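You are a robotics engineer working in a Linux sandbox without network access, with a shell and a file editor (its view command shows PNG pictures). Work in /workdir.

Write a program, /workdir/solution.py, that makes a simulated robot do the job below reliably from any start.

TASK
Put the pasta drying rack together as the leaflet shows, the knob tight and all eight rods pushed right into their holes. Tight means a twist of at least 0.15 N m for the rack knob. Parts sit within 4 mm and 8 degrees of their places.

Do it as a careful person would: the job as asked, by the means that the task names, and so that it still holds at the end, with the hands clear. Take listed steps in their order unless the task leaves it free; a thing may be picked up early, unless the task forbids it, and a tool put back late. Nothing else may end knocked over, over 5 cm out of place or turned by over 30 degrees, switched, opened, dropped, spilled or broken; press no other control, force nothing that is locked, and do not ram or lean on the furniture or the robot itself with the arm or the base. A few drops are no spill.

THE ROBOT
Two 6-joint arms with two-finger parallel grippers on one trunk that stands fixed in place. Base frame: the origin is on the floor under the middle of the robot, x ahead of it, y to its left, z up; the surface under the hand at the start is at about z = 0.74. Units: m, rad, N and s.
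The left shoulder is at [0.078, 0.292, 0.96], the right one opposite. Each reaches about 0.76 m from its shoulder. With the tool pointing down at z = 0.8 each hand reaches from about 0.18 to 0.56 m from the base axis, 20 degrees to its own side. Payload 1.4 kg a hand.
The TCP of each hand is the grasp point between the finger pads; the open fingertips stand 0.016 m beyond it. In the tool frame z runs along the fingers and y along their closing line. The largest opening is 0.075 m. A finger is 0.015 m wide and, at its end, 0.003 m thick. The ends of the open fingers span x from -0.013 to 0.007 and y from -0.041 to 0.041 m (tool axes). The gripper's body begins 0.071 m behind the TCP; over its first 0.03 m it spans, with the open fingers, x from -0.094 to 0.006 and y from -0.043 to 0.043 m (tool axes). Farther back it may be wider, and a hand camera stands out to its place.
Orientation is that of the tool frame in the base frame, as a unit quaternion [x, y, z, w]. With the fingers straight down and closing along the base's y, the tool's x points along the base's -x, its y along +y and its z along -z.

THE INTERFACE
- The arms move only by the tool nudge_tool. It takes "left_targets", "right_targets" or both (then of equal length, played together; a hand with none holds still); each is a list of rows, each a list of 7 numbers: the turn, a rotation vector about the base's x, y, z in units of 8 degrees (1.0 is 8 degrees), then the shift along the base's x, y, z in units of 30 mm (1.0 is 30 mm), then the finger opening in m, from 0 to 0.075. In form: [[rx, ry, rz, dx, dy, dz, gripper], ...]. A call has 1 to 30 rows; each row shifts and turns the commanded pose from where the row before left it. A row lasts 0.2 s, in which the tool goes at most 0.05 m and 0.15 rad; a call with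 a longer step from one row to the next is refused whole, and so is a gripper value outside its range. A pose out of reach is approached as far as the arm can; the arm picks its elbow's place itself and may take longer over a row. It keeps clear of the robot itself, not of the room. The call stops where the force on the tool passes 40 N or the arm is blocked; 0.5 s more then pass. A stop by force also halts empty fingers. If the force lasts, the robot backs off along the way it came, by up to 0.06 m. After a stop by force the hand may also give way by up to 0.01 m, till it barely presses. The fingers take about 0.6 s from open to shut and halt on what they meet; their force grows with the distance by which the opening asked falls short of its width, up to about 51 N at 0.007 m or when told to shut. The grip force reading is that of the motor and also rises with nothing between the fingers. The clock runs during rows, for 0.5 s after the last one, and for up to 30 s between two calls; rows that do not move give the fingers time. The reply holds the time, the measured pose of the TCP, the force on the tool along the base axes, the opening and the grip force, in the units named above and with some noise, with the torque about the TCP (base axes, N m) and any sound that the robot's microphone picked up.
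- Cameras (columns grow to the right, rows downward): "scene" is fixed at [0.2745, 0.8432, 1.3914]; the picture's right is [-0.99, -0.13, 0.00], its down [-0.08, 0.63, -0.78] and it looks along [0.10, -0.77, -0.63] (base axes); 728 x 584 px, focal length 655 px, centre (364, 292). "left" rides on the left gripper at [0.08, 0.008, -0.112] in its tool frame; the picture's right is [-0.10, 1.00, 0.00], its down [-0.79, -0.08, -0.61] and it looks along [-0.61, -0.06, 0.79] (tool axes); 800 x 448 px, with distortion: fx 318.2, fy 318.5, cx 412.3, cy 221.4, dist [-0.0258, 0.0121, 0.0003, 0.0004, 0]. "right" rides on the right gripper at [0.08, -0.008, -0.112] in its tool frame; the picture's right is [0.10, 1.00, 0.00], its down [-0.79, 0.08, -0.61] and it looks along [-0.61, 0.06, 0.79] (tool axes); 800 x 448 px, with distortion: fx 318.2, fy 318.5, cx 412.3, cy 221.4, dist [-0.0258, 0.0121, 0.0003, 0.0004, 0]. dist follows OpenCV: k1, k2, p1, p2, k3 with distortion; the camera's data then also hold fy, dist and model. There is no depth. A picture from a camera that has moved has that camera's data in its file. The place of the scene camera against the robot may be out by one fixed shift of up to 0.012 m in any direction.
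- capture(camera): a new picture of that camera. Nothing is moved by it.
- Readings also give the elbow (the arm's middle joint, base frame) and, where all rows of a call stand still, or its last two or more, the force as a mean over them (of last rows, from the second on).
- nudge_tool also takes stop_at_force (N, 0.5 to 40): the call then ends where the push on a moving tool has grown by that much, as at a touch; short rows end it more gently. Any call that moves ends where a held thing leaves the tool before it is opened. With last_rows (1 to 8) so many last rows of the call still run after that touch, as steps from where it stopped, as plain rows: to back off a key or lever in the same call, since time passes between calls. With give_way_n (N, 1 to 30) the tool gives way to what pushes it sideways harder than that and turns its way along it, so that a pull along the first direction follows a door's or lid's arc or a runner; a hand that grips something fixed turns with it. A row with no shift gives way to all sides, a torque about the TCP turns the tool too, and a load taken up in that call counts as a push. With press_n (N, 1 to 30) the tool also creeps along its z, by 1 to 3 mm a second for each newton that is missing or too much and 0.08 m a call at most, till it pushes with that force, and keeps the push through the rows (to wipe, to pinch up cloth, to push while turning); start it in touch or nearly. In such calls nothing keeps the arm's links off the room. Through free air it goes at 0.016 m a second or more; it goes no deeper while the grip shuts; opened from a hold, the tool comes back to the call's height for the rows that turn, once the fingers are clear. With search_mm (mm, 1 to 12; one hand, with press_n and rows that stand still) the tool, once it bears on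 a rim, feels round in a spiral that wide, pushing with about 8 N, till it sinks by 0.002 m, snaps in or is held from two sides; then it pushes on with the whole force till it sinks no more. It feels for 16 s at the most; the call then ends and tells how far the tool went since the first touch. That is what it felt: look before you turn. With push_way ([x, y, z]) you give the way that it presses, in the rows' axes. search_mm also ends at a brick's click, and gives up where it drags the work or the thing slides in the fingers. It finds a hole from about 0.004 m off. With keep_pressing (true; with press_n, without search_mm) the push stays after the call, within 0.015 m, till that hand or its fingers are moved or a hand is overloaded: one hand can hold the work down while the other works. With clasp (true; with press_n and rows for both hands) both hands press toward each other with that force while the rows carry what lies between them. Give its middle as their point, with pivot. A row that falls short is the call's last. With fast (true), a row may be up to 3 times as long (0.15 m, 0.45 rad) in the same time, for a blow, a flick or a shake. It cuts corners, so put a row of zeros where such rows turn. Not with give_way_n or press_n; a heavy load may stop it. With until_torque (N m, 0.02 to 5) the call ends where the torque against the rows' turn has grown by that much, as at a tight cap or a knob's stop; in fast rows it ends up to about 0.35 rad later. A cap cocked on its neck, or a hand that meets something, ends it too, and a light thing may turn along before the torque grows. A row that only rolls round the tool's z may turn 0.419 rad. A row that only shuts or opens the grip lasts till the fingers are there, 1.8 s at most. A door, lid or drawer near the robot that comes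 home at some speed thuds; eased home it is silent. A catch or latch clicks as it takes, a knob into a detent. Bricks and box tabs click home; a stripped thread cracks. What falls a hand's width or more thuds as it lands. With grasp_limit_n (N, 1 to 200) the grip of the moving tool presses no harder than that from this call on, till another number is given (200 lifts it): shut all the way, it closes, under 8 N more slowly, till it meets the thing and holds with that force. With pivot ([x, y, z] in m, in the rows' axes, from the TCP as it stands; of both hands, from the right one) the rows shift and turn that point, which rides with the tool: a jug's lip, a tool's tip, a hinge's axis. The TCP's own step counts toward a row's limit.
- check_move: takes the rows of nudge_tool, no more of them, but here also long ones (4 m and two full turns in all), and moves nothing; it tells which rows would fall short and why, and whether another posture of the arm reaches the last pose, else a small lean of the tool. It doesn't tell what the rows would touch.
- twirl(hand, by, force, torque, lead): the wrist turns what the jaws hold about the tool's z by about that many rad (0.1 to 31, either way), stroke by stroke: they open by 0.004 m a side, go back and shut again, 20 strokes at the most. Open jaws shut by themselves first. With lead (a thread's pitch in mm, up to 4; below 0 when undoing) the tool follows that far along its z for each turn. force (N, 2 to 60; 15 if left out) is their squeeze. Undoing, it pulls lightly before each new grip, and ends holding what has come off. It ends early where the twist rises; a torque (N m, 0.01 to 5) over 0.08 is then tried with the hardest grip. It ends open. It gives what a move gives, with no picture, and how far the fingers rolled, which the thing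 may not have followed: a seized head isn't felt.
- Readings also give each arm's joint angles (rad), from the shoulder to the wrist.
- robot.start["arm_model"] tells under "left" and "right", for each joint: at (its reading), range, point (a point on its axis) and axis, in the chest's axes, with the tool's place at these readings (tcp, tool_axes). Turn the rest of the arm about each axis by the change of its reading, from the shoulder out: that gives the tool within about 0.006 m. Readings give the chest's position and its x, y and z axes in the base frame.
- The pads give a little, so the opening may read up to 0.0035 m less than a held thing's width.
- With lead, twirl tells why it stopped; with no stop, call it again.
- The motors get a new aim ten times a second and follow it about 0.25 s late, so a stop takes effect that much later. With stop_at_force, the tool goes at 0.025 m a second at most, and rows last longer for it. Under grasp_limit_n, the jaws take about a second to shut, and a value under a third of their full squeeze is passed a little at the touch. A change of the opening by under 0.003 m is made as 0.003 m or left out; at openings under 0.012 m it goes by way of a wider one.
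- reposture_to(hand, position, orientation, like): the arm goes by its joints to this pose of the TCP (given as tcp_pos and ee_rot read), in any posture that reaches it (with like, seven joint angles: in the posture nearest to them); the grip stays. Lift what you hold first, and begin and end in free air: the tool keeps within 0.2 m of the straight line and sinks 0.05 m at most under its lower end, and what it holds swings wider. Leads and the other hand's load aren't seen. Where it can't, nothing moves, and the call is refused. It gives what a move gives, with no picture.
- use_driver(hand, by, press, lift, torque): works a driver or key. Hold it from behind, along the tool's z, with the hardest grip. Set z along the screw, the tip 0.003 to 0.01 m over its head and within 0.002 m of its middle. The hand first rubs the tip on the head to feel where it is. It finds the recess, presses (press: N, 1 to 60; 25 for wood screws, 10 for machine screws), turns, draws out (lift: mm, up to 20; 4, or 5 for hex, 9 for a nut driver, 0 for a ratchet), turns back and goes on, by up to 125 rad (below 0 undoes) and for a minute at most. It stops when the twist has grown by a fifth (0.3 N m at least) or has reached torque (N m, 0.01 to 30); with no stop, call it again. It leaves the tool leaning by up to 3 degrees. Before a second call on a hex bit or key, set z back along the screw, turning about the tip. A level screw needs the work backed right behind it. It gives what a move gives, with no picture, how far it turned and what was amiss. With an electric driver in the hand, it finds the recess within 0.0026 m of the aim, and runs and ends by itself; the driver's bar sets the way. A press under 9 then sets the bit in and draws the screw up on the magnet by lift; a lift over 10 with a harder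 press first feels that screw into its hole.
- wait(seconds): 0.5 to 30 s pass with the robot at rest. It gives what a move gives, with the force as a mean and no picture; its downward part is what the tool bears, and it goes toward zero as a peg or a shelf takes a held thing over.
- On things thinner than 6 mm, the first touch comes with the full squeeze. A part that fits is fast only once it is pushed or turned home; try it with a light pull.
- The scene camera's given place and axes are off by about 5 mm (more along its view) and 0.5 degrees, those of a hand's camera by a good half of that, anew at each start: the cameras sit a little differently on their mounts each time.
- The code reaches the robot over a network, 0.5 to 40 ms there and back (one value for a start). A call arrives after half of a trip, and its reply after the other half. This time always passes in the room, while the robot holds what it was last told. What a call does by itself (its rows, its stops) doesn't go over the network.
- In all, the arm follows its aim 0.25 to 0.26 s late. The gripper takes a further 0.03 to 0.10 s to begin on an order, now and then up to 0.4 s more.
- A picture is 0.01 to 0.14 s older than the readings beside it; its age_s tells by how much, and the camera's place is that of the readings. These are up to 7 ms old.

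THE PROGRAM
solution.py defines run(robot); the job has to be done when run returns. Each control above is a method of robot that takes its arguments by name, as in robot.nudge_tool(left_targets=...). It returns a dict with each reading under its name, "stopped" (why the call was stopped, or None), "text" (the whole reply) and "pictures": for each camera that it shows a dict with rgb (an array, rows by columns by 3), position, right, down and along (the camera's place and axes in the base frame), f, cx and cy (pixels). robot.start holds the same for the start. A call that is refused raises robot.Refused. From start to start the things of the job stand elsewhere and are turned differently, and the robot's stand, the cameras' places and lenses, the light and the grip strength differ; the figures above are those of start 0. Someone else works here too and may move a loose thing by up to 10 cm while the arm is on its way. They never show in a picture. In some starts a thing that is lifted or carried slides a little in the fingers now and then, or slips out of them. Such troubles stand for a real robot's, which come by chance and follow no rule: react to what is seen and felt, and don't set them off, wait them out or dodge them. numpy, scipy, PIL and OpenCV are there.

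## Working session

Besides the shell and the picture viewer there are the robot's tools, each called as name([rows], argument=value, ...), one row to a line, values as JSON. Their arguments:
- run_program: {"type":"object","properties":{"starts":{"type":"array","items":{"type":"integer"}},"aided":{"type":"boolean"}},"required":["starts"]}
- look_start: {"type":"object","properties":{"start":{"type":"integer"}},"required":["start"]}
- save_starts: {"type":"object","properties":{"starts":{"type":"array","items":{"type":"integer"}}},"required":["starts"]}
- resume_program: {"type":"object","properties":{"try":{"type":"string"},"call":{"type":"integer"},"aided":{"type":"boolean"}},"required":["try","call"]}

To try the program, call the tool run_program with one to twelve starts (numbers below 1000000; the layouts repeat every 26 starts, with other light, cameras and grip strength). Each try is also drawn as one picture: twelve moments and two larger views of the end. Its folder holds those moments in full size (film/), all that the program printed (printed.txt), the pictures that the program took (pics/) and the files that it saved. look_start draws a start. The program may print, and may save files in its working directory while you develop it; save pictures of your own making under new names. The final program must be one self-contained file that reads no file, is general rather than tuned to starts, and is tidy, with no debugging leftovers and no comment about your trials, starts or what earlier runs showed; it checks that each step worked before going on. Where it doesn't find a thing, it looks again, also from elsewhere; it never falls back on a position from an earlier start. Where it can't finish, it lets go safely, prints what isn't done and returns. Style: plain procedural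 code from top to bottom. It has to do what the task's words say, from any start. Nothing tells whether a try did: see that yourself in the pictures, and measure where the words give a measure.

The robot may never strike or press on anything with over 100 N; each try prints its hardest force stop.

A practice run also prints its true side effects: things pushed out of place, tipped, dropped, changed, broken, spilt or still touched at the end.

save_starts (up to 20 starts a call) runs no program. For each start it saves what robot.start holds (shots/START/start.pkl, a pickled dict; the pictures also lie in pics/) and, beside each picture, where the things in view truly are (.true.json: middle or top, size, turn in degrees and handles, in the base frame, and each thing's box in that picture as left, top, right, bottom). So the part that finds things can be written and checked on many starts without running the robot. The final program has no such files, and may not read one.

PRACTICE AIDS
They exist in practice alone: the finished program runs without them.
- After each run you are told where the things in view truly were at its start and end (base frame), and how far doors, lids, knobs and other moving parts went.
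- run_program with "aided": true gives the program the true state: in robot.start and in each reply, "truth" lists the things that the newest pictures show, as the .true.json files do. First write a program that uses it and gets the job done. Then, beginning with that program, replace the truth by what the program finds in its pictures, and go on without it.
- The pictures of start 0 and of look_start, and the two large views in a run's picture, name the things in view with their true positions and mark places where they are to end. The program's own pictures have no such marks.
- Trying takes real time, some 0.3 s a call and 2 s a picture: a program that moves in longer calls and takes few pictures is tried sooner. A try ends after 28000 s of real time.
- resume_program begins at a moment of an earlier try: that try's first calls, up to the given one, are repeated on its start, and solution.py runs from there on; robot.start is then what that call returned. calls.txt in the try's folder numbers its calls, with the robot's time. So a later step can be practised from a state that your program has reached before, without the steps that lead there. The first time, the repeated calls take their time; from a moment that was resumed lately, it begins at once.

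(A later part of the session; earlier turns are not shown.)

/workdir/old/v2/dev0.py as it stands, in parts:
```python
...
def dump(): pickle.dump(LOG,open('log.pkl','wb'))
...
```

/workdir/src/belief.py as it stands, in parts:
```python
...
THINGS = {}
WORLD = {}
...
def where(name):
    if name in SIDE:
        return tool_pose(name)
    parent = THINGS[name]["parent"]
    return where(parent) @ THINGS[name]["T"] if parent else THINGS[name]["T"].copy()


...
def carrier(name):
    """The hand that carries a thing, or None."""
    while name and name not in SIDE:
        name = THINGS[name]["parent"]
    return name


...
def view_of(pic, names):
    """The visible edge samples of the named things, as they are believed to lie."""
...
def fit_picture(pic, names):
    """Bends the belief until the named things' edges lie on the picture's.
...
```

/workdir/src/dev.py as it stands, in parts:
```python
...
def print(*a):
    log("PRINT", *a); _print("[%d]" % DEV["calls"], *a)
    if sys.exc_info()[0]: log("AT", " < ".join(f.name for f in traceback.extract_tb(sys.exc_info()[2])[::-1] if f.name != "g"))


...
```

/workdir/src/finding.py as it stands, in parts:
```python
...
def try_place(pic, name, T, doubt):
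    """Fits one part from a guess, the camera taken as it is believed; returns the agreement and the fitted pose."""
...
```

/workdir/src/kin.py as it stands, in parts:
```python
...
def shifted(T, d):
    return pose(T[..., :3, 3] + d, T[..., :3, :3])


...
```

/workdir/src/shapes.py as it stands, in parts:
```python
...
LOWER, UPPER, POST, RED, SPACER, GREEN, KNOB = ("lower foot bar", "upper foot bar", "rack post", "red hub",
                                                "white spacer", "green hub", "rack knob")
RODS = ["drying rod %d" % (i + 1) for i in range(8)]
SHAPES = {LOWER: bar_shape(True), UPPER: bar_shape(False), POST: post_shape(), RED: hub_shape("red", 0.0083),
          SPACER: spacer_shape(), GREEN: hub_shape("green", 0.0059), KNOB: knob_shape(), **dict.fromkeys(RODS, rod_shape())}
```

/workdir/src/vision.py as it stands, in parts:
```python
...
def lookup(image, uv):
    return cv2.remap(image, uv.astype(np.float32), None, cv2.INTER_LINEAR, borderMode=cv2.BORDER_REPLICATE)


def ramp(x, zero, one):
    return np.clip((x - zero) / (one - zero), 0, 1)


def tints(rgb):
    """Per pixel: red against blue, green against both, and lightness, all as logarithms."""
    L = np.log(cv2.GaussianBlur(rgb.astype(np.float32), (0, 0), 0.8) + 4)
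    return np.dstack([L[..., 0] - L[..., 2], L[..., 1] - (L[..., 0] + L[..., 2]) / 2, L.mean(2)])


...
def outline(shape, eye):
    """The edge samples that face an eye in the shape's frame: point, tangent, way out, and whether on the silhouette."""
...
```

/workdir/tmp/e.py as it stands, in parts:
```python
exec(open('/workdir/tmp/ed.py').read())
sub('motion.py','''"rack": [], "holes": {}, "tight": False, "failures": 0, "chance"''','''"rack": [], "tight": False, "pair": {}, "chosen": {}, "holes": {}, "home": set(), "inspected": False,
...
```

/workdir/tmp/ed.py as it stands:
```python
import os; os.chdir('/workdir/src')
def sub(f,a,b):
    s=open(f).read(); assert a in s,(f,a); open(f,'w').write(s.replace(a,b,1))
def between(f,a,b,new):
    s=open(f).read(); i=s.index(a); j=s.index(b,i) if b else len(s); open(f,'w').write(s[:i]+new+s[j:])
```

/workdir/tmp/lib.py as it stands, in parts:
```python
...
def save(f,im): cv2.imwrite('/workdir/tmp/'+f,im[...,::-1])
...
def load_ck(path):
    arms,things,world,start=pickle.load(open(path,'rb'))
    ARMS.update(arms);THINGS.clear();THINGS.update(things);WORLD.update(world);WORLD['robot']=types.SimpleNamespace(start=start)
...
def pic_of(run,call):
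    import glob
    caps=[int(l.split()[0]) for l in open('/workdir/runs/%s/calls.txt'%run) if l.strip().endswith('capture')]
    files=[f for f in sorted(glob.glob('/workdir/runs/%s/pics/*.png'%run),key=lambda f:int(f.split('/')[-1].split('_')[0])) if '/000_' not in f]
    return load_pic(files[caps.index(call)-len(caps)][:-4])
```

View /workdir/runs/039_start0/film.png

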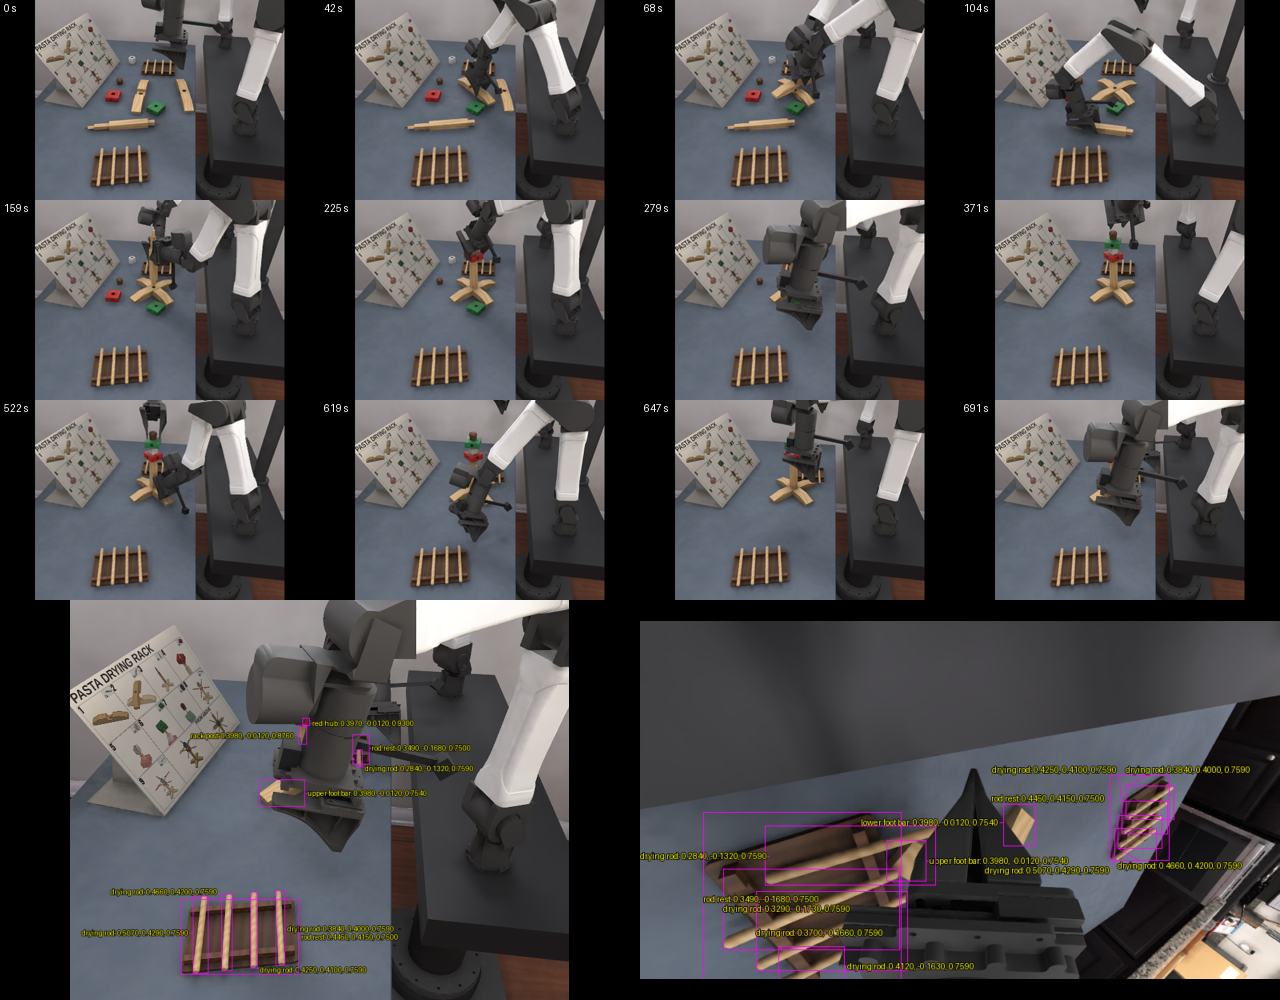

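```bash
cd /workdir; cat src/vision.py src/finding.py; cat tmp/vw.py; cat tmp/lib.py
```

```text
# ---------------------------------------------------------------- pictures

def project(pic, X):
    """Pixels of points given in the camera's frame."""
    k1, k2, p1, p2, k3 = pic.get("dist", np.zeros(5))
    z = np.maximum(X[..., 2], 0.01)
    x, y = X[..., 0] / z, X[..., 1] / z
    r2 = np.minimum(x * x + y * y, 4.0)
    k = 1 + r2 * (k1 + r2 * (k2 + r2 * k3))
    return np.stack([pic["cx"] + pic["f"] * (x * k + 2 * p1 * x * y + p2 * (r2 + 2 * x * x)),
                     pic["cy"] + pic.get("fy", pic["f"]) * (y * k + p1 * (r2 + 2 * y * y) + 2 * p2 * x * y)], -1)


def stated_pose(pic):
    u, _, v = np.linalg.svd(np.array([pic["right"], pic["down"], pic["along"]]).T)
    return pose(pic["position"], u @ v)


def in_frame(pic, P, uv, border=5):
    h, w = pic["rgb"].shape[:2]
    return (P[..., 2] > 0.03) & (uv[..., 0] > border) & (uv[..., 0] < w - 1 - border) & (uv[..., 1] > border) & (uv[..., 1] < h - 1 - border)


def lookup(image, uv):
    return cv2.remap(image, uv.astype(np.float32), None, cv2.INTER_LINEAR, borderMode=cv2.BORDER_REPLICATE)


def ramp(x, zero, one):
    return np.clip((x - zero) / (one - zero), 0, 1)


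def tints(rgb):
    """Per pixel: red against blue, green against both, and lightness, all as logarithms."""
    L = np.log(cv2.GaussianBlur(rgb.astype(np.float32), (0, 0), 0.8) + 4)
    return np.dstack([L[..., 0] - L[..., 2], L[..., 1] - (L[..., 0] + L[..., 2]) / 2, L.mean(2)])


def colour_maps(tint):
    """How much each pixel looks like each material, from its tint relative to the table's."""
    u, v, light = tint[..., 0], tint[..., 1], tint[..., 2]
    warm = ramp(u, 0.25, 0.45) * ramp(v, -0.22, -0.12) * ramp(v, 0.3, 0.2)
    wood = warm * ramp(v, -0.01, 0.035)
    maps = {"red": ramp(v, -0.15, -0.3) * ramp(u, 0.4, 0.6),
            "green": ramp(v, 0.18, 0.35) * ramp(u, 0.5, 0.3),
            "wood": wood * ramp(light, -1.1, -0.6),
            "wood, shade too": wood * ramp(light, -2.3, -1.7),
            "brown": warm * ramp(v, 0.06, 0.02) * ramp(light, 0.2, -0.2),
            "white": ramp(u, 0.04, 0.12) * ramp(u, 0.48, 0.38) * ramp(np.abs(v), 0.12, 0.06) * ramp(light, -0.5, -0.2),
            "table": ramp(np.abs(u), 0.14, 0.07) * ramp(np.abs(v), 0.1, 0.05) * ramp(np.abs(light), 0.9, 0.6)}
    return {name: m.astype(np.float32) for name, m in maps.items()}


def outline(shape, eye):
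    """The edge samples that face an eye in the shape's frame: point, tangent, way out, and whether on the silhouette."""
    E = shape["edges"]
    sight = eye - E[:, :3]
    sight /= np.linalg.norm(sight, axis=1, keepdims=True)
    facing = np.column_stack([(sight * E[:, 6:9]).sum(1), (sight * E[:, 9:12]).sum(1)])
    keep = facing.max(1) > 0.12
    X, tangent, out, rim = E[keep, :3], E[keep, 3:6], (E[:, 6:9] + E[:, 9:12])[keep], facing[keep].min(1) < 0.06
    r, z, nr, nz = shape["lathe"].T
    c = (r + nz / nr * (z - eye[2])) / (np.hypot(eye[0], eye[1]) + 1e-9)
    ok = np.abs(c) < 0.95
    for s in (-1, 1) if ok.any() else ():
        a = np.arctan2(eye[1], eye[0]) + s * np.arccos(c[ok])
        P = np.column_stack([r[ok] * np.cos(a), r[ok] * np.sin(a), z[ok]])
        normal = np.column_stack([nr[ok] * np.cos(a), nr[ok] * np.sin(a), nz[ok]])
        along = np.cross(normal, eye - P)
        X, out, rim = np.vstack([X, P]), np.vstack([out, normal]), np.concatenate([rim, np.ones(len(P), bool)])
        tangent = np.vstack([tangent, along / np.linalg.norm(along, axis=1, keepdims=True)])
    return X, tangent, out, rim


def behind_solids(P, solids, grow):
    """Which points are hidden by convex bodies, all in the camera's frame."""
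    slope = solids[:, :, :3] @ P.T
    t = (grow - solids[:, :, 3:]) / np.where(np.abs(slope) < 1e-9, 1e-9, slope)
    enter = np.where(slope <= -1e-9, t, 0).max(1)
    leave = np.where(slope > -1e-9, t, 1).min(1)
    return (np.maximum(enter, 0) < np.minimum(leave, 1)).any(0)


def behind_balls(P, balls):
    reach = np.linalg.norm(P, axis=1) + 1e-9
    along = balls[:, :3] @ P.T / reach
    aside = (balls[:, :3] ** 2).sum(1)[:, None] - along ** 2
    return ((aside < balls[:, 3:] ** 2) & (along > 0.01) & (along < reach)).any(0)


def edge_samples(pic, shape, T, solids, balls):
    """The visible edge samples of a shape whose pose in the camera's frame is T."""
    X, tangent, out, rim = outline(shape, inv(T)[:3, 3])
    P = apply(T, X)
    uv = project(pic, P)
    along = project(pic, P + 1e-3 * tangent @ T[:3, :3].T) - uv
    size = np.linalg.norm(along, axis=1) + 1e-9
    keep = in_frame(pic, P, uv) & (size * P[:, 2] > 2e-4 * pic["f"])
    keep[keep] = ~behind_solids(P[keep], shape["solids"] @ inv(T), -2e-4)
    keep[keep] = ~(behind_solids(P[keep], solids, 0.001) | behind_balls(P[keep], balls))
    normal = np.column_stack([along[:, 1], -along[:, 0]]) / size[:, None]
    outward = ((project(pic, P + 1e-3 * out @ T[:3, :3].T) - uv) * normal).sum(1)
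    normal[outward < 0] *= -1
    return {"X": X[keep], "uv": uv[keep], "normal": normal[keep], "rim": rim[keep], "weight": np.minimum(1, 0.7 * size[keep])}


def find_edges(pic, colour, S, reach):
    """Adds to each sample the four likeliest edges along its normal: their offsets and merits."""
    count = len(S["uv"])
    k = np.arange(-reach - 4, reach + 4.1, 0.5)
    along = np.column_stack([-S["normal"][:, 1], S["normal"][:, 0]])
    at = S["uv"][:, None, None] + k[:, None] * S["normal"][:, None, None] + np.arange(-2, 3)[:, None, None] * along[:, None, None]
    at = at.reshape(count * 5, len(k), 2).astype(np.float32)
    profile = cv2.remap(pic["smooth"], at, None, cv2.INTER_CUBIC, borderMode=cv2.BORDER_REPLICATE).reshape(count, 5, -1, 3).mean(1)
    likeness = lookup(pic["maps"]["wood, shade too" if colour == "wood" else colour], at).reshape(count, 5, -1).mean(1)
    slope = np.pad(np.linalg.norm(profile[:, 2:] - profile[:, :-2], axis=2), ((0, 0), (1, 1)))
    mid, before, after = slope[:, 8:-8], slope[:, 7:-9], slope[:, 9:-7]
    inside, outside = np.maximum(likeness[:, 3:-13], likeness[:, 5:-11]), likeness[:, 14:-2]
    as_rim = (0.05 + 0.95 * inside) * (1 - 0.5 * outside)
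    as_crease = 0.05 + 0.55 * np.minimum(1, 2 * np.minimum(inside, outside) + 0.5 * np.maximum(inside, outside))
    merit = ((mid > before) & (mid >= after)) * mid ** 2 / (mid ** 2 + 25) * np.where(S["rim"][:, None], as_rim, as_crease)
    offset = k[8:-8] + 0.25 * (after - before) / np.maximum(2 * mid - before - after, 1e-6) + 0.15 * S["rim"][:, None]
    best = np.argsort(-merit, 1)[:, :4]
    S["offset"], S["merit"] = np.take_along_axis(offset, best, 1), np.take_along_axis(merit, best, 1)


def edge_rows(pic, S, T):
    """How far each sample lies along its normal under the pose T, and how that changes with a twist of the shape."""
    P = apply(T, S["X"])
    uv = project(pic, P)
    g = np.column_stack([((project(pic, P + 1e-5 * T[:3, i]) - uv) * S["normal"]).sum(1) for i in range(3)]) / 1e-5
    return ((uv - S["uv"]) * S["normal"]).sum(1), np.hstack([g, np.cross(S["X"], g)])


def match_edges(S, now, spread):
    """For each sample, the way to its edge and the trust in that."""
    gap = S["offset"] - now[:, None]
    w = S["merit"] * np.exp(-0.5 * (gap / np.reshape(spread, (-1, 1))) ** 2)
    total = w.sum(1)
    return (w * gap).sum(1) / np.maximum(total, 1e-9), np.minimum(total, 1) * total / (total + 0.05)


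# ---------------------------------------------------------------- finding things on the table

CELL = 0.002
FIELD_X, FIELD_Y = np.arange(0.16, 0.92, CELL), np.arange(-0.68, 0.68, CELL)
ROD_ON_REST, ROD_ROW = 0.019, (-0.0635, -0.0212, 0.0212, 0.0635)


def lying(name):
    """The ways in which a part lies about, the usual one first: height of its middle, its turn, half length and width, and yaw symmetry."""
    if name in (LOWER, UPPER):
        return [(0.014, np.eye(3), 0.118, 0.02, np.pi)]
    if name == POST:
        return [(0.013, ry(np.pi / 2), 0.128, 0.012, 2 * np.pi)]
    if name in (RED, GREEN):
        return [(0.012, np.eye(3), HUB_HALF, HUB_HALF, np.pi / 2), (HUB_HALF, rx(np.pi / 2), HUB_HALF, 0.014, np.pi)]
    if name == SPACER:
        return [(0.017, np.eye(3), 0.015, 0.015, np.pi / 2), (0.014, ry(np.pi / 2), 0.017, 0.014, np.pi)]
    if name == KNOB:
        return [(0.016, np.eye(3), 0.015, 0.015, 0.0), (0.0155, ry(np.pi / 2 - 0.09), 0.016, 0.015, 2 * np.pi)]
    return [(height, ry(np.pi / 2), ROD_HALF, 0.005, np.pi) for height in (ROD_ON_REST, 0.005)]


def top_view(pic, colour, height):
    """A colour map laid on a level plane; rows run along the base's x, columns along its y."""
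    x, y = np.meshgrid(FIELD_X, FIELD_Y, indexing="ij")
    P = apply(inv(camera_state(pic)[0]), np.dstack([x, y, np.full_like(x, TABLE + height)]))
    uv = project(pic, P)
    return lookup(pic["maps"][colour], uv) * in_frame(pic, P, uv, 1).astype(np.float32)


def likely_places(pic, name, way, count, row=(0.0,)):
    """The places (x, y, yaw) where a patch of the part's colour and size lies, or a row of such patches side by side."""
    height, _, length, width, period = way
    image = top_view(pic, SHAPES[name]["colour"], height)
    if name in (SPACER, KNOB):
        surround = 0.7 * image + 0.5 * (1 - top_view(pic, "table", height))
    else:
        surround = image
    cells = int((np.hypot(length, max(row)) + 0.035) / CELL)
    x, y = CELL * np.mgrid[-cells:cells + 1, -cells:cells + 1]
    yaws = np.arange(0, min(period, np.pi) - 0.01, min(0.26, 0.8 * width / length + 0.02)) if period else [0.0]
    scores = []
    for yaw in yaws:
        across = np.min([np.abs(y * np.cos(yaw) - x * np.sin(yaw) - offset) for offset in row], 0)
        beyond = np.maximum(np.abs(x * np.cos(yaw) + y * np.sin(yaw)) - length, across - width)
        inner, outer = (beyond < 0).astype(np.float32), ((beyond > 0.6 * width) & (beyond < 0.6 * width + 0.012)).astype(np.float32)
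        scores.append(cv2.filter2D(image, -1, inner / inner.sum()) - cv2.filter2D(surround, -1, outer / outer.sum()))
    best, turn_index = np.max(scores, 0), np.argmax(scores, 0)
    x, y = np.meshgrid(FIELD_X, FIELD_Y, indexing="ij")
    places = []
    while len(places) < count and best.max() > 0.2:
        i, j = np.unravel_index(best.argmax(), best.shape)
        yaw, dx, dy = yaws[turn_index[i, j]], x - FIELD_X[i], y - FIELD_Y[j]
        places.append((FIELD_X[i], FIELD_Y[j], yaw))
        best[(np.abs(dx * np.cos(yaw) + dy * np.sin(yaw)) < length + 0.02) & (np.abs(dy * np.cos(yaw) - dx * np.sin(yaw)) < width + 0.012)] = 0
    return places


def overlaps(name, T):
    """The known parts in whose room a part at T would lie."""
    balls = SHAPES[name]["balls"]
    centres = apply(T, balls[:, :3])
    return [other for other in THINGS if other in SHAPES and other != name
            and (box_distance(centres, part_boxes(other, where(other))) < 0.3 * balls[:, 3]).mean() > 0.15]


def try_place(pic, name, T, doubt):
    """Fits one part from a guess, the camera taken as it is believed; returns the agreement and the fitted pose."""
    P, before = WORLD["P"], THINGS.get(name)
    WORLD["P"] = np.zeros((SIZE, SIZE))
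    put(name, T, doubt)
    score = fit_picture(pic, [name])[0].get(name, 0.0)
    T = where(name)
    S = view_of(pic, [name]).get(name)
    whole = outline(SHAPES[name], apply(inv(T), camera_state(pic)[0][:3, 3]))[0]
    WORLD["P"] = P
    del THINGS[name]
    if before:
        THINGS[name] = before
    return (score * min(1.0, len(S["X"]) / len(whole) / 0.55) if S else 0.0), T


def try_lying(pic, name, way, x, y, yaw):
    """Fits a part that lies in the given way near a place; returns the agreement and the pose."""
    T = pose([x, y, TABLE + way[0]], rz(yaw) @ way[1])
    if overlaps(name, T):
        return 0.0, T
    score, T = try_place(pic, name, T, [0.006, 0.006, 0.001, 0.005, 0.005, 0.04 + 0.002 / way[2]])
    return score, pose([T[0, 3], T[1, 3], TABLE + way[0]], rz(yaw_of(T[:3, :3] @ way[1].T)) @ way[1])


def enter(name, T):
    put(name, T, [0.012, 0.012, 0.0005 if name in RODS else 1e-4, 0.001, 0.001, 0.06])


def search(pic, names, fallen, need=0.72):
    """Looks in one picture for parts whose places are not known, fallen over if need be, and enters those that it finds."""
    tries = []
    for name in names:
        for way in lying(name)[:1 + fallen]:
            for x, y, yaw in likely_places(pic, name, way, 10 if name in RODS else 4):
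                for extra in np.arange(0, way[4] + 1e-6 - 0.5, 0.52 if name in (SPACER, KNOB) else np.pi) if way[4] else (0,):
                    tries.append((*try_lying(pic, name, way, x, y, yaw + extra), name))
    for score, T, name in sorted(tries, key=lambda t: -t[0]):
        if score >= need and name not in THINGS and not overlaps(name, T):
            enter(name, T)


def search_rests(pic):
    """Looks for rests with their four rods, and enters those that it finds."""
    way = lying(RODS[0])[0]
    found = []
    for x, y, yaw in likely_places(pic, RODS[0], way, 4, ROD_ROW):
        rest = pose([x, y, TABLE + 0.008], rz(yaw))
        if all(np.linalg.norm(T[:2, 3] - [x, y]) > 0.12 for T in WORLD["rests"]):
            fits = [try_lying(pic, RODS[0], way, *apply(rest, [0, offset, 0])[:2], yaw) for offset in ROD_ROW]
            good = [(T, offset) for (score, T), offset in zip(fits, ROD_ROW) if score > 0.7]
            if len(good) == 4:
                R = rz(yaw + np.mean([wrap(np.arctan2(T[1, 2], T[0, 2]) - yaw, np.pi) for T, _ in good]))
                middle = np.mean([T[:3, 3] - offset * R[:, 1] for T, offset in good], 0)
                found.append((sum(score for score, _ in fits), pose([*middle[:2], TABLE], R)))
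    for _, rest in sorted(found, key=lambda f: -f[0]):
        if len(WORLD["rests"]) < 2 and all(np.linalg.norm(T[:2, 3] - rest[:2, 3]) > 0.12 for T in WORLD["rests"]):
            for rod, offset in zip(RODS[4 * len(WORLD["rests"]):], ROD_ROW):
                enter(rod, rest @ pose([0, offset, way[0]], way[1]))
            WORLD["rests"].append(rest)


def yaw_of(R):
    return np.arctan2(R[1, 0] - R[0, 1], R[0, 0] + R[1, 1])


def find_leaflet(pic):
    """The leaflet's card as a box: the leaning rectangle that best covers a patch of paper colour."""
    C = inv(camera_state(pic)[0])
    inner = [(0, y, z) for y in np.linspace(-0.205, 0.205, 9) for z in np.linspace(0.012, 0.29, 6)]
    outer = [(0, y, -0.015) for y in np.linspace(-0.2, 0.2, 15)] + [(0, y, z) for y in (-0.235, 0.235) for z in np.linspace(0.01, 0.15, 4)]
    places = np.array([(x, y, TABLE) for x in np.arange(0.5, 1.0, 0.01) for y in np.arange(-0.35, 0.35, 0.01)])
    best = (0.45, None)
    for yaw in np.radians(np.arange(-36, 37, 3)):
        R = rz(yaw) @ ry(np.pi / 6)
        P = apply(C, places[:, None] + np.array(inner + outer) @ R.T)
        uv = project(pic, P)
        seen = in_frame(pic, P, uv, 1)
        paper, table = lookup(pic["maps"]["white"], uv), lookup(pic["maps"]["table"], uv)
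        score = np.where(seen, paper - table, 0.3)[:, :len(inner)].mean(1) * np.where(seen, table, 0.3)[:, len(inner):].mean(1)
        if score.max() > best[0]:
            best = (score.max(), pose(places[score.argmax()] + R @ [0.05, 0, 0.15], R))
    return best


def find_table_edge(pic):
    """How sharply the table's colour sets in at its near edge, and the x of that edge."""
    x, y = np.meshgrid(np.arange(0.15, 0.5, 0.003), np.arange(-0.45, 0.45, 0.01), indexing="ij")
    P = apply(inv(camera_state(pic)[0]), np.dstack([x, y, np.full_like(x, TABLE)]))
    share = lookup(pic["maps"]["table"], project(pic, P)).mean(1)
    rise = share[4:] - share[:-4]
    return rise.max(), x[rise.argmax() + 2, 0]


def part_boxes(name, T, grow=0.0):
    return [(T @ pose(box[:3]), box[3:] + grow) for box in SHAPES[name]["boxes"]]


def box_distance(points, boxes, reach=0.11):
    """The signed distance from each point to the nearest of the boxes, up to a reach."""
    flat = np.reshape(points, (-1, 3))
    nearest, heights = np.full(len(flat), reach), flat[:, 2].copy()
    for T, half in boxes:
        span = np.abs(T[:3, :3]) @ half + reach
        near = np.flatnonzero(np.abs(heights - T[2, 3]) < span[2])
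        near = near[np.abs(flat[near, 1] - T[1, 3]) < span[1]]
        if len(near):
            x, y, z = np.abs(T[:3, :3].T @ (flat[near] - T[:3, 3]).T) - half[:, None]
            outside = np.sqrt(np.maximum(x, 0) ** 2 + np.maximum(y, 0) ** 2 + np.maximum(z, 0) ** 2)
            nearest[near] = np.minimum(nearest[near], outside + np.minimum(np.maximum(x, np.maximum(y, z)), 0))
    return nearest.reshape(np.shape(points)[:-1])
"""vw.py name run:call[:x0,y0,x1,y1] ... : fit one thing, colour samples by trust"""
import sys,glob
exec(open('/workdir/tmp/lib.py').read())
L={'LO':LOWER,'UP':UPPER,'PO':POST,'RE':RED,'SP':SPACER,'GR':GREEN,'KN':KNOB,**{'r%d'%(i+1):r for i,r in enumerate(RODS)}}
names=[L[n] for n in sys.argv[1].split(',')]
ims=[]
_ag=agreement; keep=[]
def agreement(S): keep.append(S); return _ag(S)
for a in sys.argv[2:]:
    run,c,*box=a.split(':'); c=int(c)
    load_ck('/workdir/runs/%s/ck/%03d_m.pkl'%(run,c))
    pic=pic_of(run,c)
    keep.clear(); sc,_=fit_picture(pic,names); print(a,sc)
    im=cv2.resize(np.clip(pic['rgb']*1.5,0,255).astype(np.uint8),None,fx=2,fy=2,interpolation=cv2.INTER_CUBIC)
    for S in keep:
        f=np.minimum(1,S['trust']/np.where(S['rim'],.45,.3))
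        for (u,v),t,r in zip(S['uv'],f,S['rim']): cv2.circle(im,(int(2*u+.5),int(2*v+.5)),3 if r else 2,(int(255*(1-t)),int(255*t),0),-1)
    if box: x0,y0,x1,y1=[2*int(v) for v in box[0].split(',')]; im=im[y0:y1,x0:x1]
    ims.append(im)
save('m.png',np.hstack(ims))
import pickle,json,time,sys,types
for f in ('head','kin','shapes','vision','belief','finding','motion','looking','handling'): exec(compile(open(f'/workdir/src/{f}.py').read(),f,'exec'))
np.set_printoptions(precision=3,suppress=True,linewidth=200)
def true_pose(t):
    y=np.radians(t['yaw'])
    if t['name']=='rack post': R=rz(y)@rx(-np.pi/2)
    elif t['name']=='drying rod': R=rz(y)@ry(np.pi/2)
    else: R=rz(y)
    return pose(t['centre'],R)
def draw(pic,Ss,sc=1):
    im=cv2.resize(pic['rgb'],None,fx=sc,fy=sc,interpolation=cv2.INTER_CUBIC)
    for S in Ss:
        for i,(u,v) in enumerate(S['uv']):
            cv2.circle(im,(int(round(((u+.5)*sc-.5)*4)),int(round(((v+.5)*sc-.5)*4))),3,(0,255,255),-1,cv2.LINE_AA,2)
    return im
def save(f,im): cv2.imwrite('/workdir/tmp/'+f,im[...,::-1])
def load_truth(s):
    st=pickle.load(open(f'/workdir/shots/{s}/start.pkl','rb'));begin(types.SimpleNamespace(start=st))
    TR={}
    for c in('scene','left','right'):
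        for t in json.load(open(f'/workdir/shots/{s}/pics/000_{c}.true.json'))['things']: TR[(t['name'],tuple(t['centre']))]=t
    for t in TR.values():
        if t['name'] in SHAPES: enter(t['name'],true_pose(t))
    for side in (1,-1):
        rods=[t for t in TR.values() if t['name']=='drying rod' and t['centre'][1]*side>0]
        assert len(rods)==4
        rest=pose([*np.mean([t['centre'] for t in rods],0)[:2],TABLE],rz(np.radians(rods[0]['yaw'])))
        for rod,o in zip(RODS[4*len(WORLD['rests']):],ROD_ROW): enter(rod,rest@pose([0,o,ROD_ON_REST],ry(np.pi/2)))
        WORLD['rests'].append(rest)
    return st,TR
def load_ck(path):
    arms,things,world,start=pickle.load(open(path,'rb'))
    ARMS.update(arms);THINGS.clear();THINGS.update(things);WORLD.update(world);WORLD['robot']=types.SimpleNamespace(start=start)
def load_pic(f):
    p=json.load(open(f+'.json')); p['rgb']=cv2.imread(f+'.png')[...,::-1].copy()
    return develop(p,f.split('_')[-1])
def free_fit(p,camera,C0=None,doubt=(.006,.02)):
    """true camera pose for a picture with things fixed"""
    saved=snapshot(); P=WORLD['P']; 
    if C0 is not None:
        M=inv(ARMS[camera]['mount'])@inv(tool_pose(camera))@C0
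        e=ARMS[camera]['errors'].copy(); e[MOUNT]=np.concatenate([M[:3,3],turn_vector(M)]); ARMS[camera]['errors']=e
    pic=develop(p,camera); i=np.arange(SIZE)[SLOT[camera]][MOUNT]
    for k in range(2):
        WORLD['P']=np.zeros((SIZE,SIZE)); WORLD['P'][i,i]=np.array([doubt[0]]*3+[doubt[1]]*3)**2
        sc,_=fit_picture(pic,[n for n in THINGS if n in SHAPES and n not in RODS])
    C=camera_state(pic)[0]; restore(saved); WORLD['P']=P
    return C,sc
def pic_of(run,call):
    import glob
    caps=[int(l.split()[0]) for l in open('/workdir/runs/%s/calls.txt'%run) if l.strip().endswith('capture')]
    files=[f for f in sorted(glob.glob('/workdir/runs/%s/pics/*.png'%run),key=lambda f:int(f.split('/')[-1].split('_')[0])) if '/000_' not in f]
    return load_pic(files[caps.index(call)-len(caps)][:-4])
```

```bash
cd /workdir; OMP_NUM_THREADS=1 python3 tmp/vw.py KN,GR 039_start0:312 039_start0:313 039_start0:322 039_start0:372 2>&1 | tail; ls runs/039_start0/pics | head -30
```

```text
039_start0:312 {'rack knob': 0.6705494957277025, 'green hub': 0.7998229837425779}
039_start0:313 {'rack knob': 0.564347210699003, 'green hub': 0.849862252019928}
039_start0:322 {'rack knob': 0.6499720612506726, 'green hub': 0.7744774187266404}
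039_start0:372 {'rack knob': 0.6096707460933422, 'green hub': 0.787296776206174}
333_right.json
333_right.png
334_scene.json
334_scene.png
336_right.json
336_right.png
338_left.json
338_left.png
339_right.json
339_right.png
341_left.json
341_left.png
342_right.json
342_right.png
344_left.json
344_left.png
345_right.json
345_right.png
349_left.json
349_left.png
350_right.json
350_right.png
351_scene.json
351_scene.png
354_left.json
354_left.png
359_right.json
359_right.png
379_right.json
379_right.png
```

View /workdir/tmp/m.png

```text
read_image /workdir/tmp/m.png failed: ret.returncode=1, ret.stderr=b'convert: the picture is 6400x896 pixels; each side may be at most 4096\n'
```

```bash
cd /workdir; cat > tmp/vz.py <<'E'
"""vz.py names run:call ... : fit, colour samples by trust; crop round the first name; also show its colour map"""
import sys,glob
exec(open('/workdir/tmp/lib.py').read())
L={'LO':LOWER,'UP':UPPER,'PO':POST,'RE':RED,'SP':SPACER,'GR':GREEN,'KN':KNOB,**{'r%d'%(i+1):r for i,r in enumerate(RODS)}}
names=[L[n] for n in sys.argv[1].split(',')]
ims=[]
_ag=agreement; keep=[]
def agreement(S): keep.append(S); return _ag(S)
for a in sys.argv[2:]:
    run,c,*box=a.split(':'); c=int(c)
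    load_ck('/workdir/runs/%s/ck/%03d_m.pkl'%(run,c))
    pic=pic_of(run,c)
    keep.clear(); sc,_=fit_picture(pic,names); print(a,sc)
    uv=keep[0]['uv']; m=(uv.max(0)+uv.min(0))/2; r=int(max(np.ptp(uv,axis=0).max()*0.8,25)); k=300/(2*r)
    M=np.array([[k,0,150-k*m[0]],[0,k,150-k*m[1]]])
    raw=cv2.warpAffine(np.clip(pic['rgb']*1.4,0,255).astype(np.uint8),M,(300,300),flags=cv2.INTER_CUBIC); im=raw.copy()
    col=SHAPES[names[0]]['colour']
    mp=np.dstack([cv2.warpAffine((255*pic['maps']['wood, shade too' if col=='wood' else col]).astype(np.uint8),M,(300,300))]*3)
    for S in keep:
        f=np.minimum(1,S['trust']/np.where(S['rim'],.45,.3))
        for p,t,r in zip(S['uv']@M[:,:2].T+M[:,2],f,S['rim']): cv2.circle(im,(int(p[0]+.5),int(p[1]+.5)),3 if r else 2,(int(255*(1-t)),int(255*t),0),-1)
    ims.append(np.vstack([raw,im,mp]))
save('m.png',np.hstack(ims))
E
OMP_NUM_THREADS=1 python3 tmp/vz.py KN,GR 039_start0:312 039_start0:313 039_start0:314 039_start0:322 039_start0:372 2>&1 | tail
```

```text
039_start0:312 {'rack knob': 0.6705494957277025, 'green hub': 0.7998229837425779}
039_start0:313 {'rack knob': 0.564347210699003, 'green hub': 0.849862252019928}
039_start0:314 {'rack knob': 0.5531665681351966, 'green hub': 0.7517193042094886}
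039_start0:322 {'rack knob': 0.6499720612506726, 'green hub': 0.7744774187266404}
039_start0:372 {'rack knob': 0.6096707460933422, 'green hub': 0.787296776206174}
```

View /workdir/tmp/m.png

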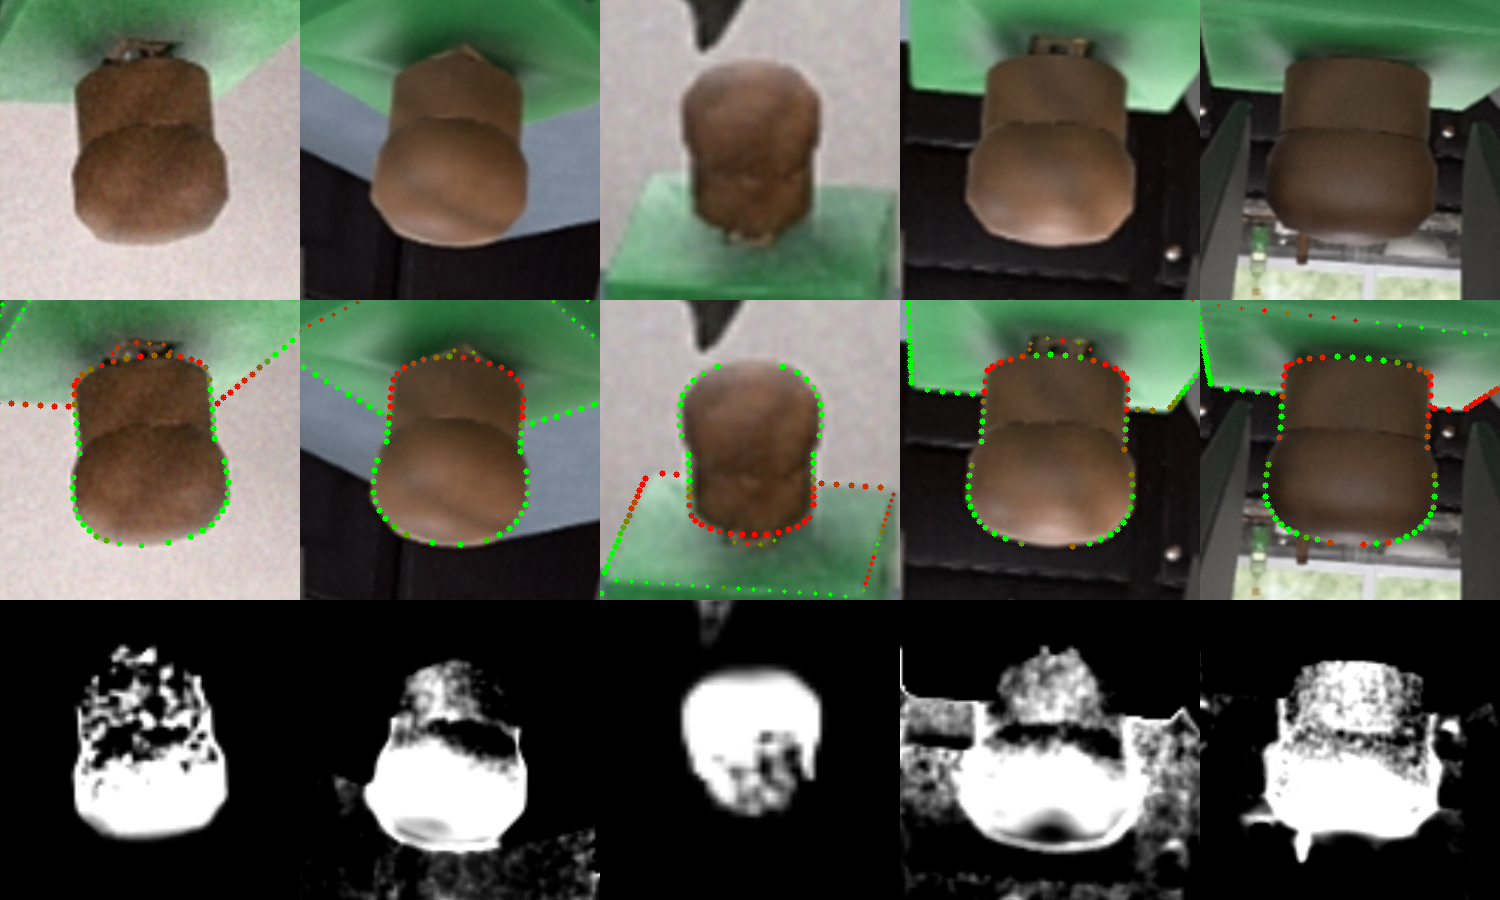

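```bash
cd /workdir; cat > tmp/tint1.py <<'E'
"""tints just inside / outside silhouettes for parts, over many measure checkpoints"""
import sys,glob,os
exec(open('/workdir/tmp/lib.py').read())
import collections
D=collections.defaultdict(list); O=collections.defaultdict(list)
_cm=colour_maps
last={}
def colour_maps(t): last['t']=t; return _cm(t)
for run,lo,hi,st in (('039_start0',297,372,1),('035_start0',100,300,6),('035_start1',30,420,8),('035_start2',30,420,8),('035_start3',30,420,8)):
    cs=sorted(int(os.path.basename(f)[:3]) for f in glob.glob('/workdir/runs/%s/ck/*_m.pkl'%run))
    cs=[c for c in cs if lo<=c<=hi][::max(1,st//2)]
    for c in cs:
        try:
            load_ck('/workdir/runs/%s/ck/%03d_m.pkl'%(run,c)); pic=pic_of(run,c)
        except Exception as e: continue
        names=[n for n in (RED,GREEN,SPACER,KNOB,POST) if n in THINGS]
        sc,_=fit_picture(pic,names)
        for n,S in view_of(pic,names).items():
            if sc.get(n,0)>0.5 and S['weight'].sum()>25:
                r=S['rim']; key=(n,'rack' if n in WORLD['rack'] else 'hand' if carrier(n) else 'table')
                D[key].append(lookup(last['t'],(S['uv'][r]-2.5*S['normal'][r])[None])[0])
                O[key].append(lookup(last['t'],(S['uv'][r]+3*S['normal'][r])[None])[0])
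pickle.dump((dict(D),dict(O)),open('/workdir/tmp/tints.pkl','wb'))
for k in sorted(D):
    A=np.vstack(D[k]); print(k,len(D[k]),len(A))
    for i,c in enumerate('uvl'): print('   ',c,np.percentile(A[:,i],[2,5,10,25,50,75,90,95,98]).round(2))
E
time OMP_NUM_THREADS=1 python3 tmp/tint1.py
```

```text
('green hub', 'hand') 22 1087
    u [-0.08 -0.06 -0.05 -0.01  0.04  0.1   0.17  0.2   0.21]
    v [0.14 0.18 0.25 0.39 0.56 0.65 0.7  0.74 0.75]
    l [-0.95 -0.8  -0.73 -0.59 -0.34 -0.19  0.15  0.26  0.32]
('green hub', 'rack') 35 2288
    u [-0.13 -0.11 -0.09 -0.03  0.05  0.12  0.16  0.2   0.21]
    v [0.12 0.18 0.23 0.33 0.45 0.55 0.63 0.66 0.68]
    l [-0.88 -0.79 -0.71 -0.57 -0.4  -0.06  0.15  0.27  0.38]
('green hub', 'table') 29 1981
    u [-0.25 -0.21 -0.19 -0.15 -0.05  0.05  0.1   0.12  0.15]
    v [0.23 0.27 0.31 0.41 0.49 0.56 0.62 0.65 0.67]
    l [-1.59 -1.46 -1.31 -1.06 -0.52 -0.08  0.07  0.16  0.22]
('rack knob', 'hand') 23 911
    u [0.24 0.27 0.36 0.59 0.7  0.77 0.84 0.88 0.9 ]
    v [-0.05 -0.04 -0.03 -0.02 -0.01  0.01  0.02  0.03  0.04]
    l [-1.62 -1.48 -1.2  -0.92 -0.75 -0.54 -0.38 -0.23 -0.11]
('rack knob', 'rack') 4 212
    u [0.31 0.39 0.49 0.58 0.65 0.69 0.74 0.76 0.79]
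    v [-0.03 -0.03 -0.02 -0.01  0.02  0.05  0.09  0.1   0.12]
    l [-1.47 -1.4  -1.26 -1.07 -0.92 -0.75 -0.35 -0.16 -0.08]
('rack knob', 'table') 7 322
    u [0.35 0.37 0.39 0.45 0.53 0.65 0.77 0.82 0.87]
    v [-0.06 -0.04 -0.04 -0.03 -0.02 -0.    0.05  0.08  0.1 ]
    l [-1.51 -1.3  -1.22 -1.05 -0.85 -0.49 -0.29 -0.15 -0.04]
('rack post', 'hand') 15 1146
    u [0.53 0.55 0.56 0.63 0.69 0.75 0.8  0.84 0.87]
    v [0.03 0.04 0.04 0.06 0.07 0.08 0.09 0.09 0.1 ]
    l [-1.35 -0.99 -0.6  -0.27 -0.12  0.07  0.32  0.41  0.48]
('rack post', 'rack') 42 2077
    u [0.52 0.61 0.65 0.68 0.71 0.76 0.8  0.83 0.84]
    v [0.01 0.03 0.04 0.06 0.07 0.08 0.08 0.09 0.09]
    l [-0.43 -0.34 -0.23 -0.08  0.05  0.13  0.29  0.38  0.48]
('rack post', 'table') 17 1853
    u [0.53 0.55 0.57 0.6  0.64 0.69 0.71 0.73 0.75]
    v [0.04 0.04 0.05 0.05 0.06 0.07 0.08 0.09 0.09]
    l [-0.72 -0.67 -0.57 -0.39 -0.09  0.41  0.48  0.52  0.54]
('red hub', 'hand') 12 591
    u [0.36 0.42 0.58 0.92 1.1  1.4  1.51 1.55 1.59]
    v [-0.57 -0.56 -0.55 -0.52 -0.42 -0.3  -0.19 -0.12 -0.1 ]
    l [-1.17 -1.14 -1.01 -0.68 -0.35 -0.12  0.24  0.46  0.55]
('red hub', 'rack') 35 1307
    u [0.66 0.73 0.84 0.95 1.11 1.26 1.43 1.52 1.61]
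    v [-0.58 -0.55 -0.52 -0.48 -0.42 -0.36 -0.29 -0.26 -0.22]
    l [-0.98 -0.83 -0.72 -0.5  -0.33 -0.12 -0.02  0.06  0.15]
('red hub', 'table') 15 920
    u [0.68 0.69 0.74 0.92 1.01 1.14 1.26 1.33 1.38]
    v [-0.59 -0.56 -0.53 -0.49 -0.41 -0.36 -0.28 -0.24 -0.23]
    l [-1.59 -1.31 -1.24 -1.03 -0.39 -0.03  0.08  0.19  0.24]
('white spacer', 'hand') 11 233
    u [0.22 0.23 0.23 0.24 0.24 0.26 0.28 0.28 0.39]
    v [0.01 0.02 0.02 0.02 0.02 0.03 0.03 0.03 0.03]
    l [0.27 0.29 0.32 0.35 0.4  0.51 0.65 0.7  0.79]
('white spacer', 'rack') 21 547
    u [0.21 0.22 0.23 0.24 0.27 0.31 0.34 0.35 0.37]
    v [-0.04 -0.03 -0.02 -0.01  0.01  0.02  0.02  0.02  0.03]
    l [0.02 0.1  0.22 0.37 0.46 0.57 0.66 0.71 0.75]
('white spacer', 'table') 17 760
    u [0.16 0.17 0.17 0.19 0.21 0.23 0.27 0.28 0.29]
    v [-0.    0.    0.    0.01  0.01  0.02  0.02  0.02  0.03]
    l [-0.33 -0.25 -0.16  0.03  0.23  0.49  0.67  0.71  0.76]
real	0m26.687s
user	0m25.866s
sys	0m0.387s
```

```bash
cd /workdir; cat > tmp/sc1.py <<'E'
import sys,glob,os
exec(open('/workdir/tmp/lib.py').read())
import collections
D=collections.defaultdict(list)
for run,lo,hi,st in (('039_start0',297,372,1),('035_start0',100,300,6),('035_start1',30,420,8),('035_start2',30,420,8),('035_start3',30,420,8)):
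    cs=sorted(int(os.path.basename(f)[:3]) for f in glob.glob('/workdir/runs/%s/ck/*_m.pkl'%run))
    cs=[c for c in cs if lo<=c<=hi][::max(1,st//2)]
    for c in cs:
        try:
            load_ck('/workdir/runs/%s/ck/%03d_m.pkl'%(run,c)); pic=pic_of(run,c)
        except Exception as e: continue
        names=[n for n in (RED,GREEN,SPACER,KNOB,POST) if n in THINGS]
        sc,_=fit_picture(pic,names)
        for n,s in sc.items():
            key=(n,'rack' if n in WORLD['rack'] else 'hand' if carrier(n) else 'table'); D[key].append(s)
            # wrong place
            if key[1]!='hand':
                D[(n,key[1]+' wrong')].append(try_place(pic,n,shifted(where(n),np.array([0.013,0.013,0.0])*(1 if n!=POST else 1.5)),[.002,.002,.001,.01,.01,.03])[0])
for k in sorted(D): print(k,len(D[k]),np.percentile(D[k],[0,10,25,50,75,90,100]).round(2))
E
OMP_NUM_THREADS=1 python3 tmp/sc1.py > tmp/sc_a.txt
python3 - <<'E'
exec(open('/workdir/tmp/ed.py').read())
between('vision.py','def colour_maps(tint):','def outline(','''def colour_maps(tint):
    """How much each pixel looks like each material, from its tint relative to the table's.

    The loose maps also take in what lies in shade, in glare or in the light thrown back by a coloured neighbour."""
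    u, v, light = tint[..., 0], tint[..., 1], tint[..., 2]
    warm = ramp(u, 0.25, 0.45) * ramp(v, -0.22, -0.12) * ramp(v, 0.3, 0.2)
    pale = ramp(u, 0.04, 0.12) * ramp(u, 0.48, 0.38) * ramp(np.abs(v), 0.12, 0.06)
    maps = {"red": ramp(v, -0.15, -0.3) * ramp(u, 0.4, 0.6),
            "green": ramp(v, 0.18, 0.35) * ramp(u, 0.5, 0.3),
            "wood": warm * ramp(v, -0.01, 0.035) * ramp(light, -1.1, -0.6),
            "brown": warm * ramp(v, 0.06, 0.02) * ramp(light, 0.2, -0.2),
            "white": pale * ramp(light, -0.5, -0.2),
            "table": ramp(np.abs(u), 0.14, 0.07) * ramp(np.abs(v), 0.1, 0.05) * ramp(np.abs(light), 0.9, 0.6),
            "loose red": ramp(v, -0.07, -0.18) * ramp(u, 0.25, 0.45),
            "loose green": ramp(v, 0.08, 0.18) * ramp(u, 0.45, 0.28),
            "loose wood": warm * ramp(v, -0.01, 0.035) * ramp(light, -2.3, -1.7),
            "loose brown": ramp(u, 0.2, 0.4) * ramp(v, -0.16, -0.08) * ramp(v, 0.22, 0.14) * ramp(light, 0.15, -0.25),
            "loose white": pale * ramp(light, -0.7, -0.3)}
    return {name: m.astype(np.float32) for name, m in maps.items()}


''')
sub('vision.py','pic["maps"]["wood, shade too" if colour == "wood" else colour]','pic["maps"]["loose " + colour]')
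E
sed -i "s/'wood, shade too' if col=='wood' else col/'loose '+col/" tmp/vz.py
OMP_NUM_THREADS=1 python3 tmp/sc1.py > tmp/sc_b.txt; paste -d'\n' tmp/sc_a.txt tmp/sc_b.txt
```

```text
('green hub', 'hand') 22 [0.79 0.8  0.81 0.88 0.92 0.93 0.94]
('green hub', 'hand') 22 [0.83 0.9  0.92 0.92 0.94 0.94 0.96]
('green hub', 'rack') 35 [0.66 0.67 0.7  0.8  0.83 0.87 0.96]
('green hub', 'rack') 35 [0.76 0.77 0.8  0.86 0.89 0.93 0.97]
('green hub', 'rack wrong') 35 [0.07 0.09 0.11 0.13 0.15 0.18 0.2 ]
('green hub', 'rack wrong') 35 [0.07 0.1  0.11 0.15 0.19 0.21 0.34]
('green hub', 'table') 39 [0.04 0.84 0.9  0.92 0.94 0.96 0.98]
('green hub', 'table') 39 [0.04 0.89 0.91 0.93 0.95 0.97 0.98]
('green hub', 'table wrong') 39 [0.02 0.08 0.13 0.18 0.24 0.49 0.84]
('green hub', 'table wrong') 39 [0.02 0.09 0.13 0.18 0.26 0.4  0.86]
('rack knob', 'hand') 29 [0.48 0.76 0.79 0.81 0.93 0.96 0.98]
('rack knob', 'hand') 29 [0.6  0.77 0.82 0.85 0.95 0.97 0.98]
('rack knob', 'rack') 5 [0.55 0.57 0.61 0.65 0.68 0.74 0.78]
('rack knob', 'rack') 5 [0.9  0.9  0.9  0.9  0.92 0.95 0.98]
('rack knob', 'rack wrong') 5 [0.09 0.09 0.09 0.09 0.1  0.11 0.11]
('rack knob', 'rack wrong') 5 [0.1  0.1  0.1  0.12 0.12 0.13 0.14]
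('rack knob', 'table') 32 [0.07 0.54 0.78 0.94 0.96 0.97 0.98]
('rack knob', 'table') 32 [0.08 0.69 0.9  0.94 0.96 0.97 0.98]
('rack knob', 'table wrong') 32 [0.07 0.08 0.13 0.16 0.2  0.38 0.9 ]
('rack knob', 'table wrong') 32 [0.08 0.09 0.14 0.16 0.21 0.43 0.92]
('rack post', 'hand') 17 [0.4  0.65 0.86 0.87 0.92 0.94 0.94]
('rack post', 'hand') 17 [0.4  0.65 0.86 0.87 0.92 0.94 0.94]
('rack post', 'rack') 65 [0.64 0.76 0.79 0.82 0.85 0.89 0.95]
('rack post', 'rack') 65 [0.66 0.75 0.79 0.82 0.86 0.89 0.95]
('rack post', 'rack wrong') 65 [0.   0.   0.   0.07 0.15 0.3  0.52]
('rack post', 'rack wrong') 65 [0.   0.   0.   0.08 0.15 0.3  0.53]
('rack post', 'table') 20 [0.76 0.84 0.87 0.9  0.93 0.95 0.96]
('rack post', 'table') 20 [0.77 0.84 0.87 0.89 0.93 0.95 0.96]
('rack post', 'table wrong') 20 [0.03 0.03 0.09 0.26 0.35 0.41 0.68]
('rack post', 'table wrong') 20 [0.03 0.03 0.09 0.26 0.34 0.42 0.68]
('red hub', 'hand') 12 [0.66 0.75 0.83 0.86 0.92 0.95 0.97]
('red hub', 'hand') 12 [0.82 0.83 0.85 0.89 0.92 0.96 0.96]
('red hub', 'rack') 76 [0.7  0.87 0.9  0.94 0.97 0.98 0.99]
('red hub', 'rack') 76 [0.86 0.88 0.93 0.96 0.98 0.98 0.99]
('red hub', 'rack wrong') 76 [0.   0.06 0.12 0.15 0.22 0.26 0.36]
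('red hub', 'rack wrong') 76 [0.   0.06 0.12 0.15 0.22 0.27 0.36]
('red hub', 'table') 16 [0.83 0.87 0.91 0.93 0.95 0.96 0.97]
('red hub', 'table') 16 [0.84 0.87 0.92 0.93 0.95 0.96 0.98]
('red hub', 'table wrong') 16 [0.   0.07 0.15 0.22 0.36 0.44 0.56]
('red hub', 'table wrong') 16 [0.   0.07 0.14 0.24 0.35 0.4  0.45]
('white spacer', 'hand') 19 [0.72 0.87 0.88 0.92 0.95 0.96 0.98]
('white spacer', 'hand') 19 [0.72 0.87 0.88 0.93 0.95 0.96 0.98]
('white spacer', 'rack') 41 [0.48 0.72 0.8  0.84 0.94 0.96 0.97]
('white spacer', 'rack') 41 [0.5  0.74 0.8  0.84 0.94 0.96 0.97]
('white spacer', 'rack wrong') 41 [0.   0.   0.02 0.13 0.18 0.21 0.34]
('white spacer', 'rack wrong') 41 [0.   0.   0.02 0.13 0.18 0.21 0.34]
('white spacer', 'table') 22 [0.72 0.86 0.91 0.96 0.98 0.98 0.98]
('white spacer', 'table') 22 [0.73 0.88 0.93 0.96 0.98 0.98 0.98]
('white spacer', 'table wrong') 22 [0.   0.1  0.17 0.28 0.36 0.44 0.62]
('white spacer', 'table wrong') 22 [0.   0.09 0.19 0.28 0.36 0.44 0.62]
```

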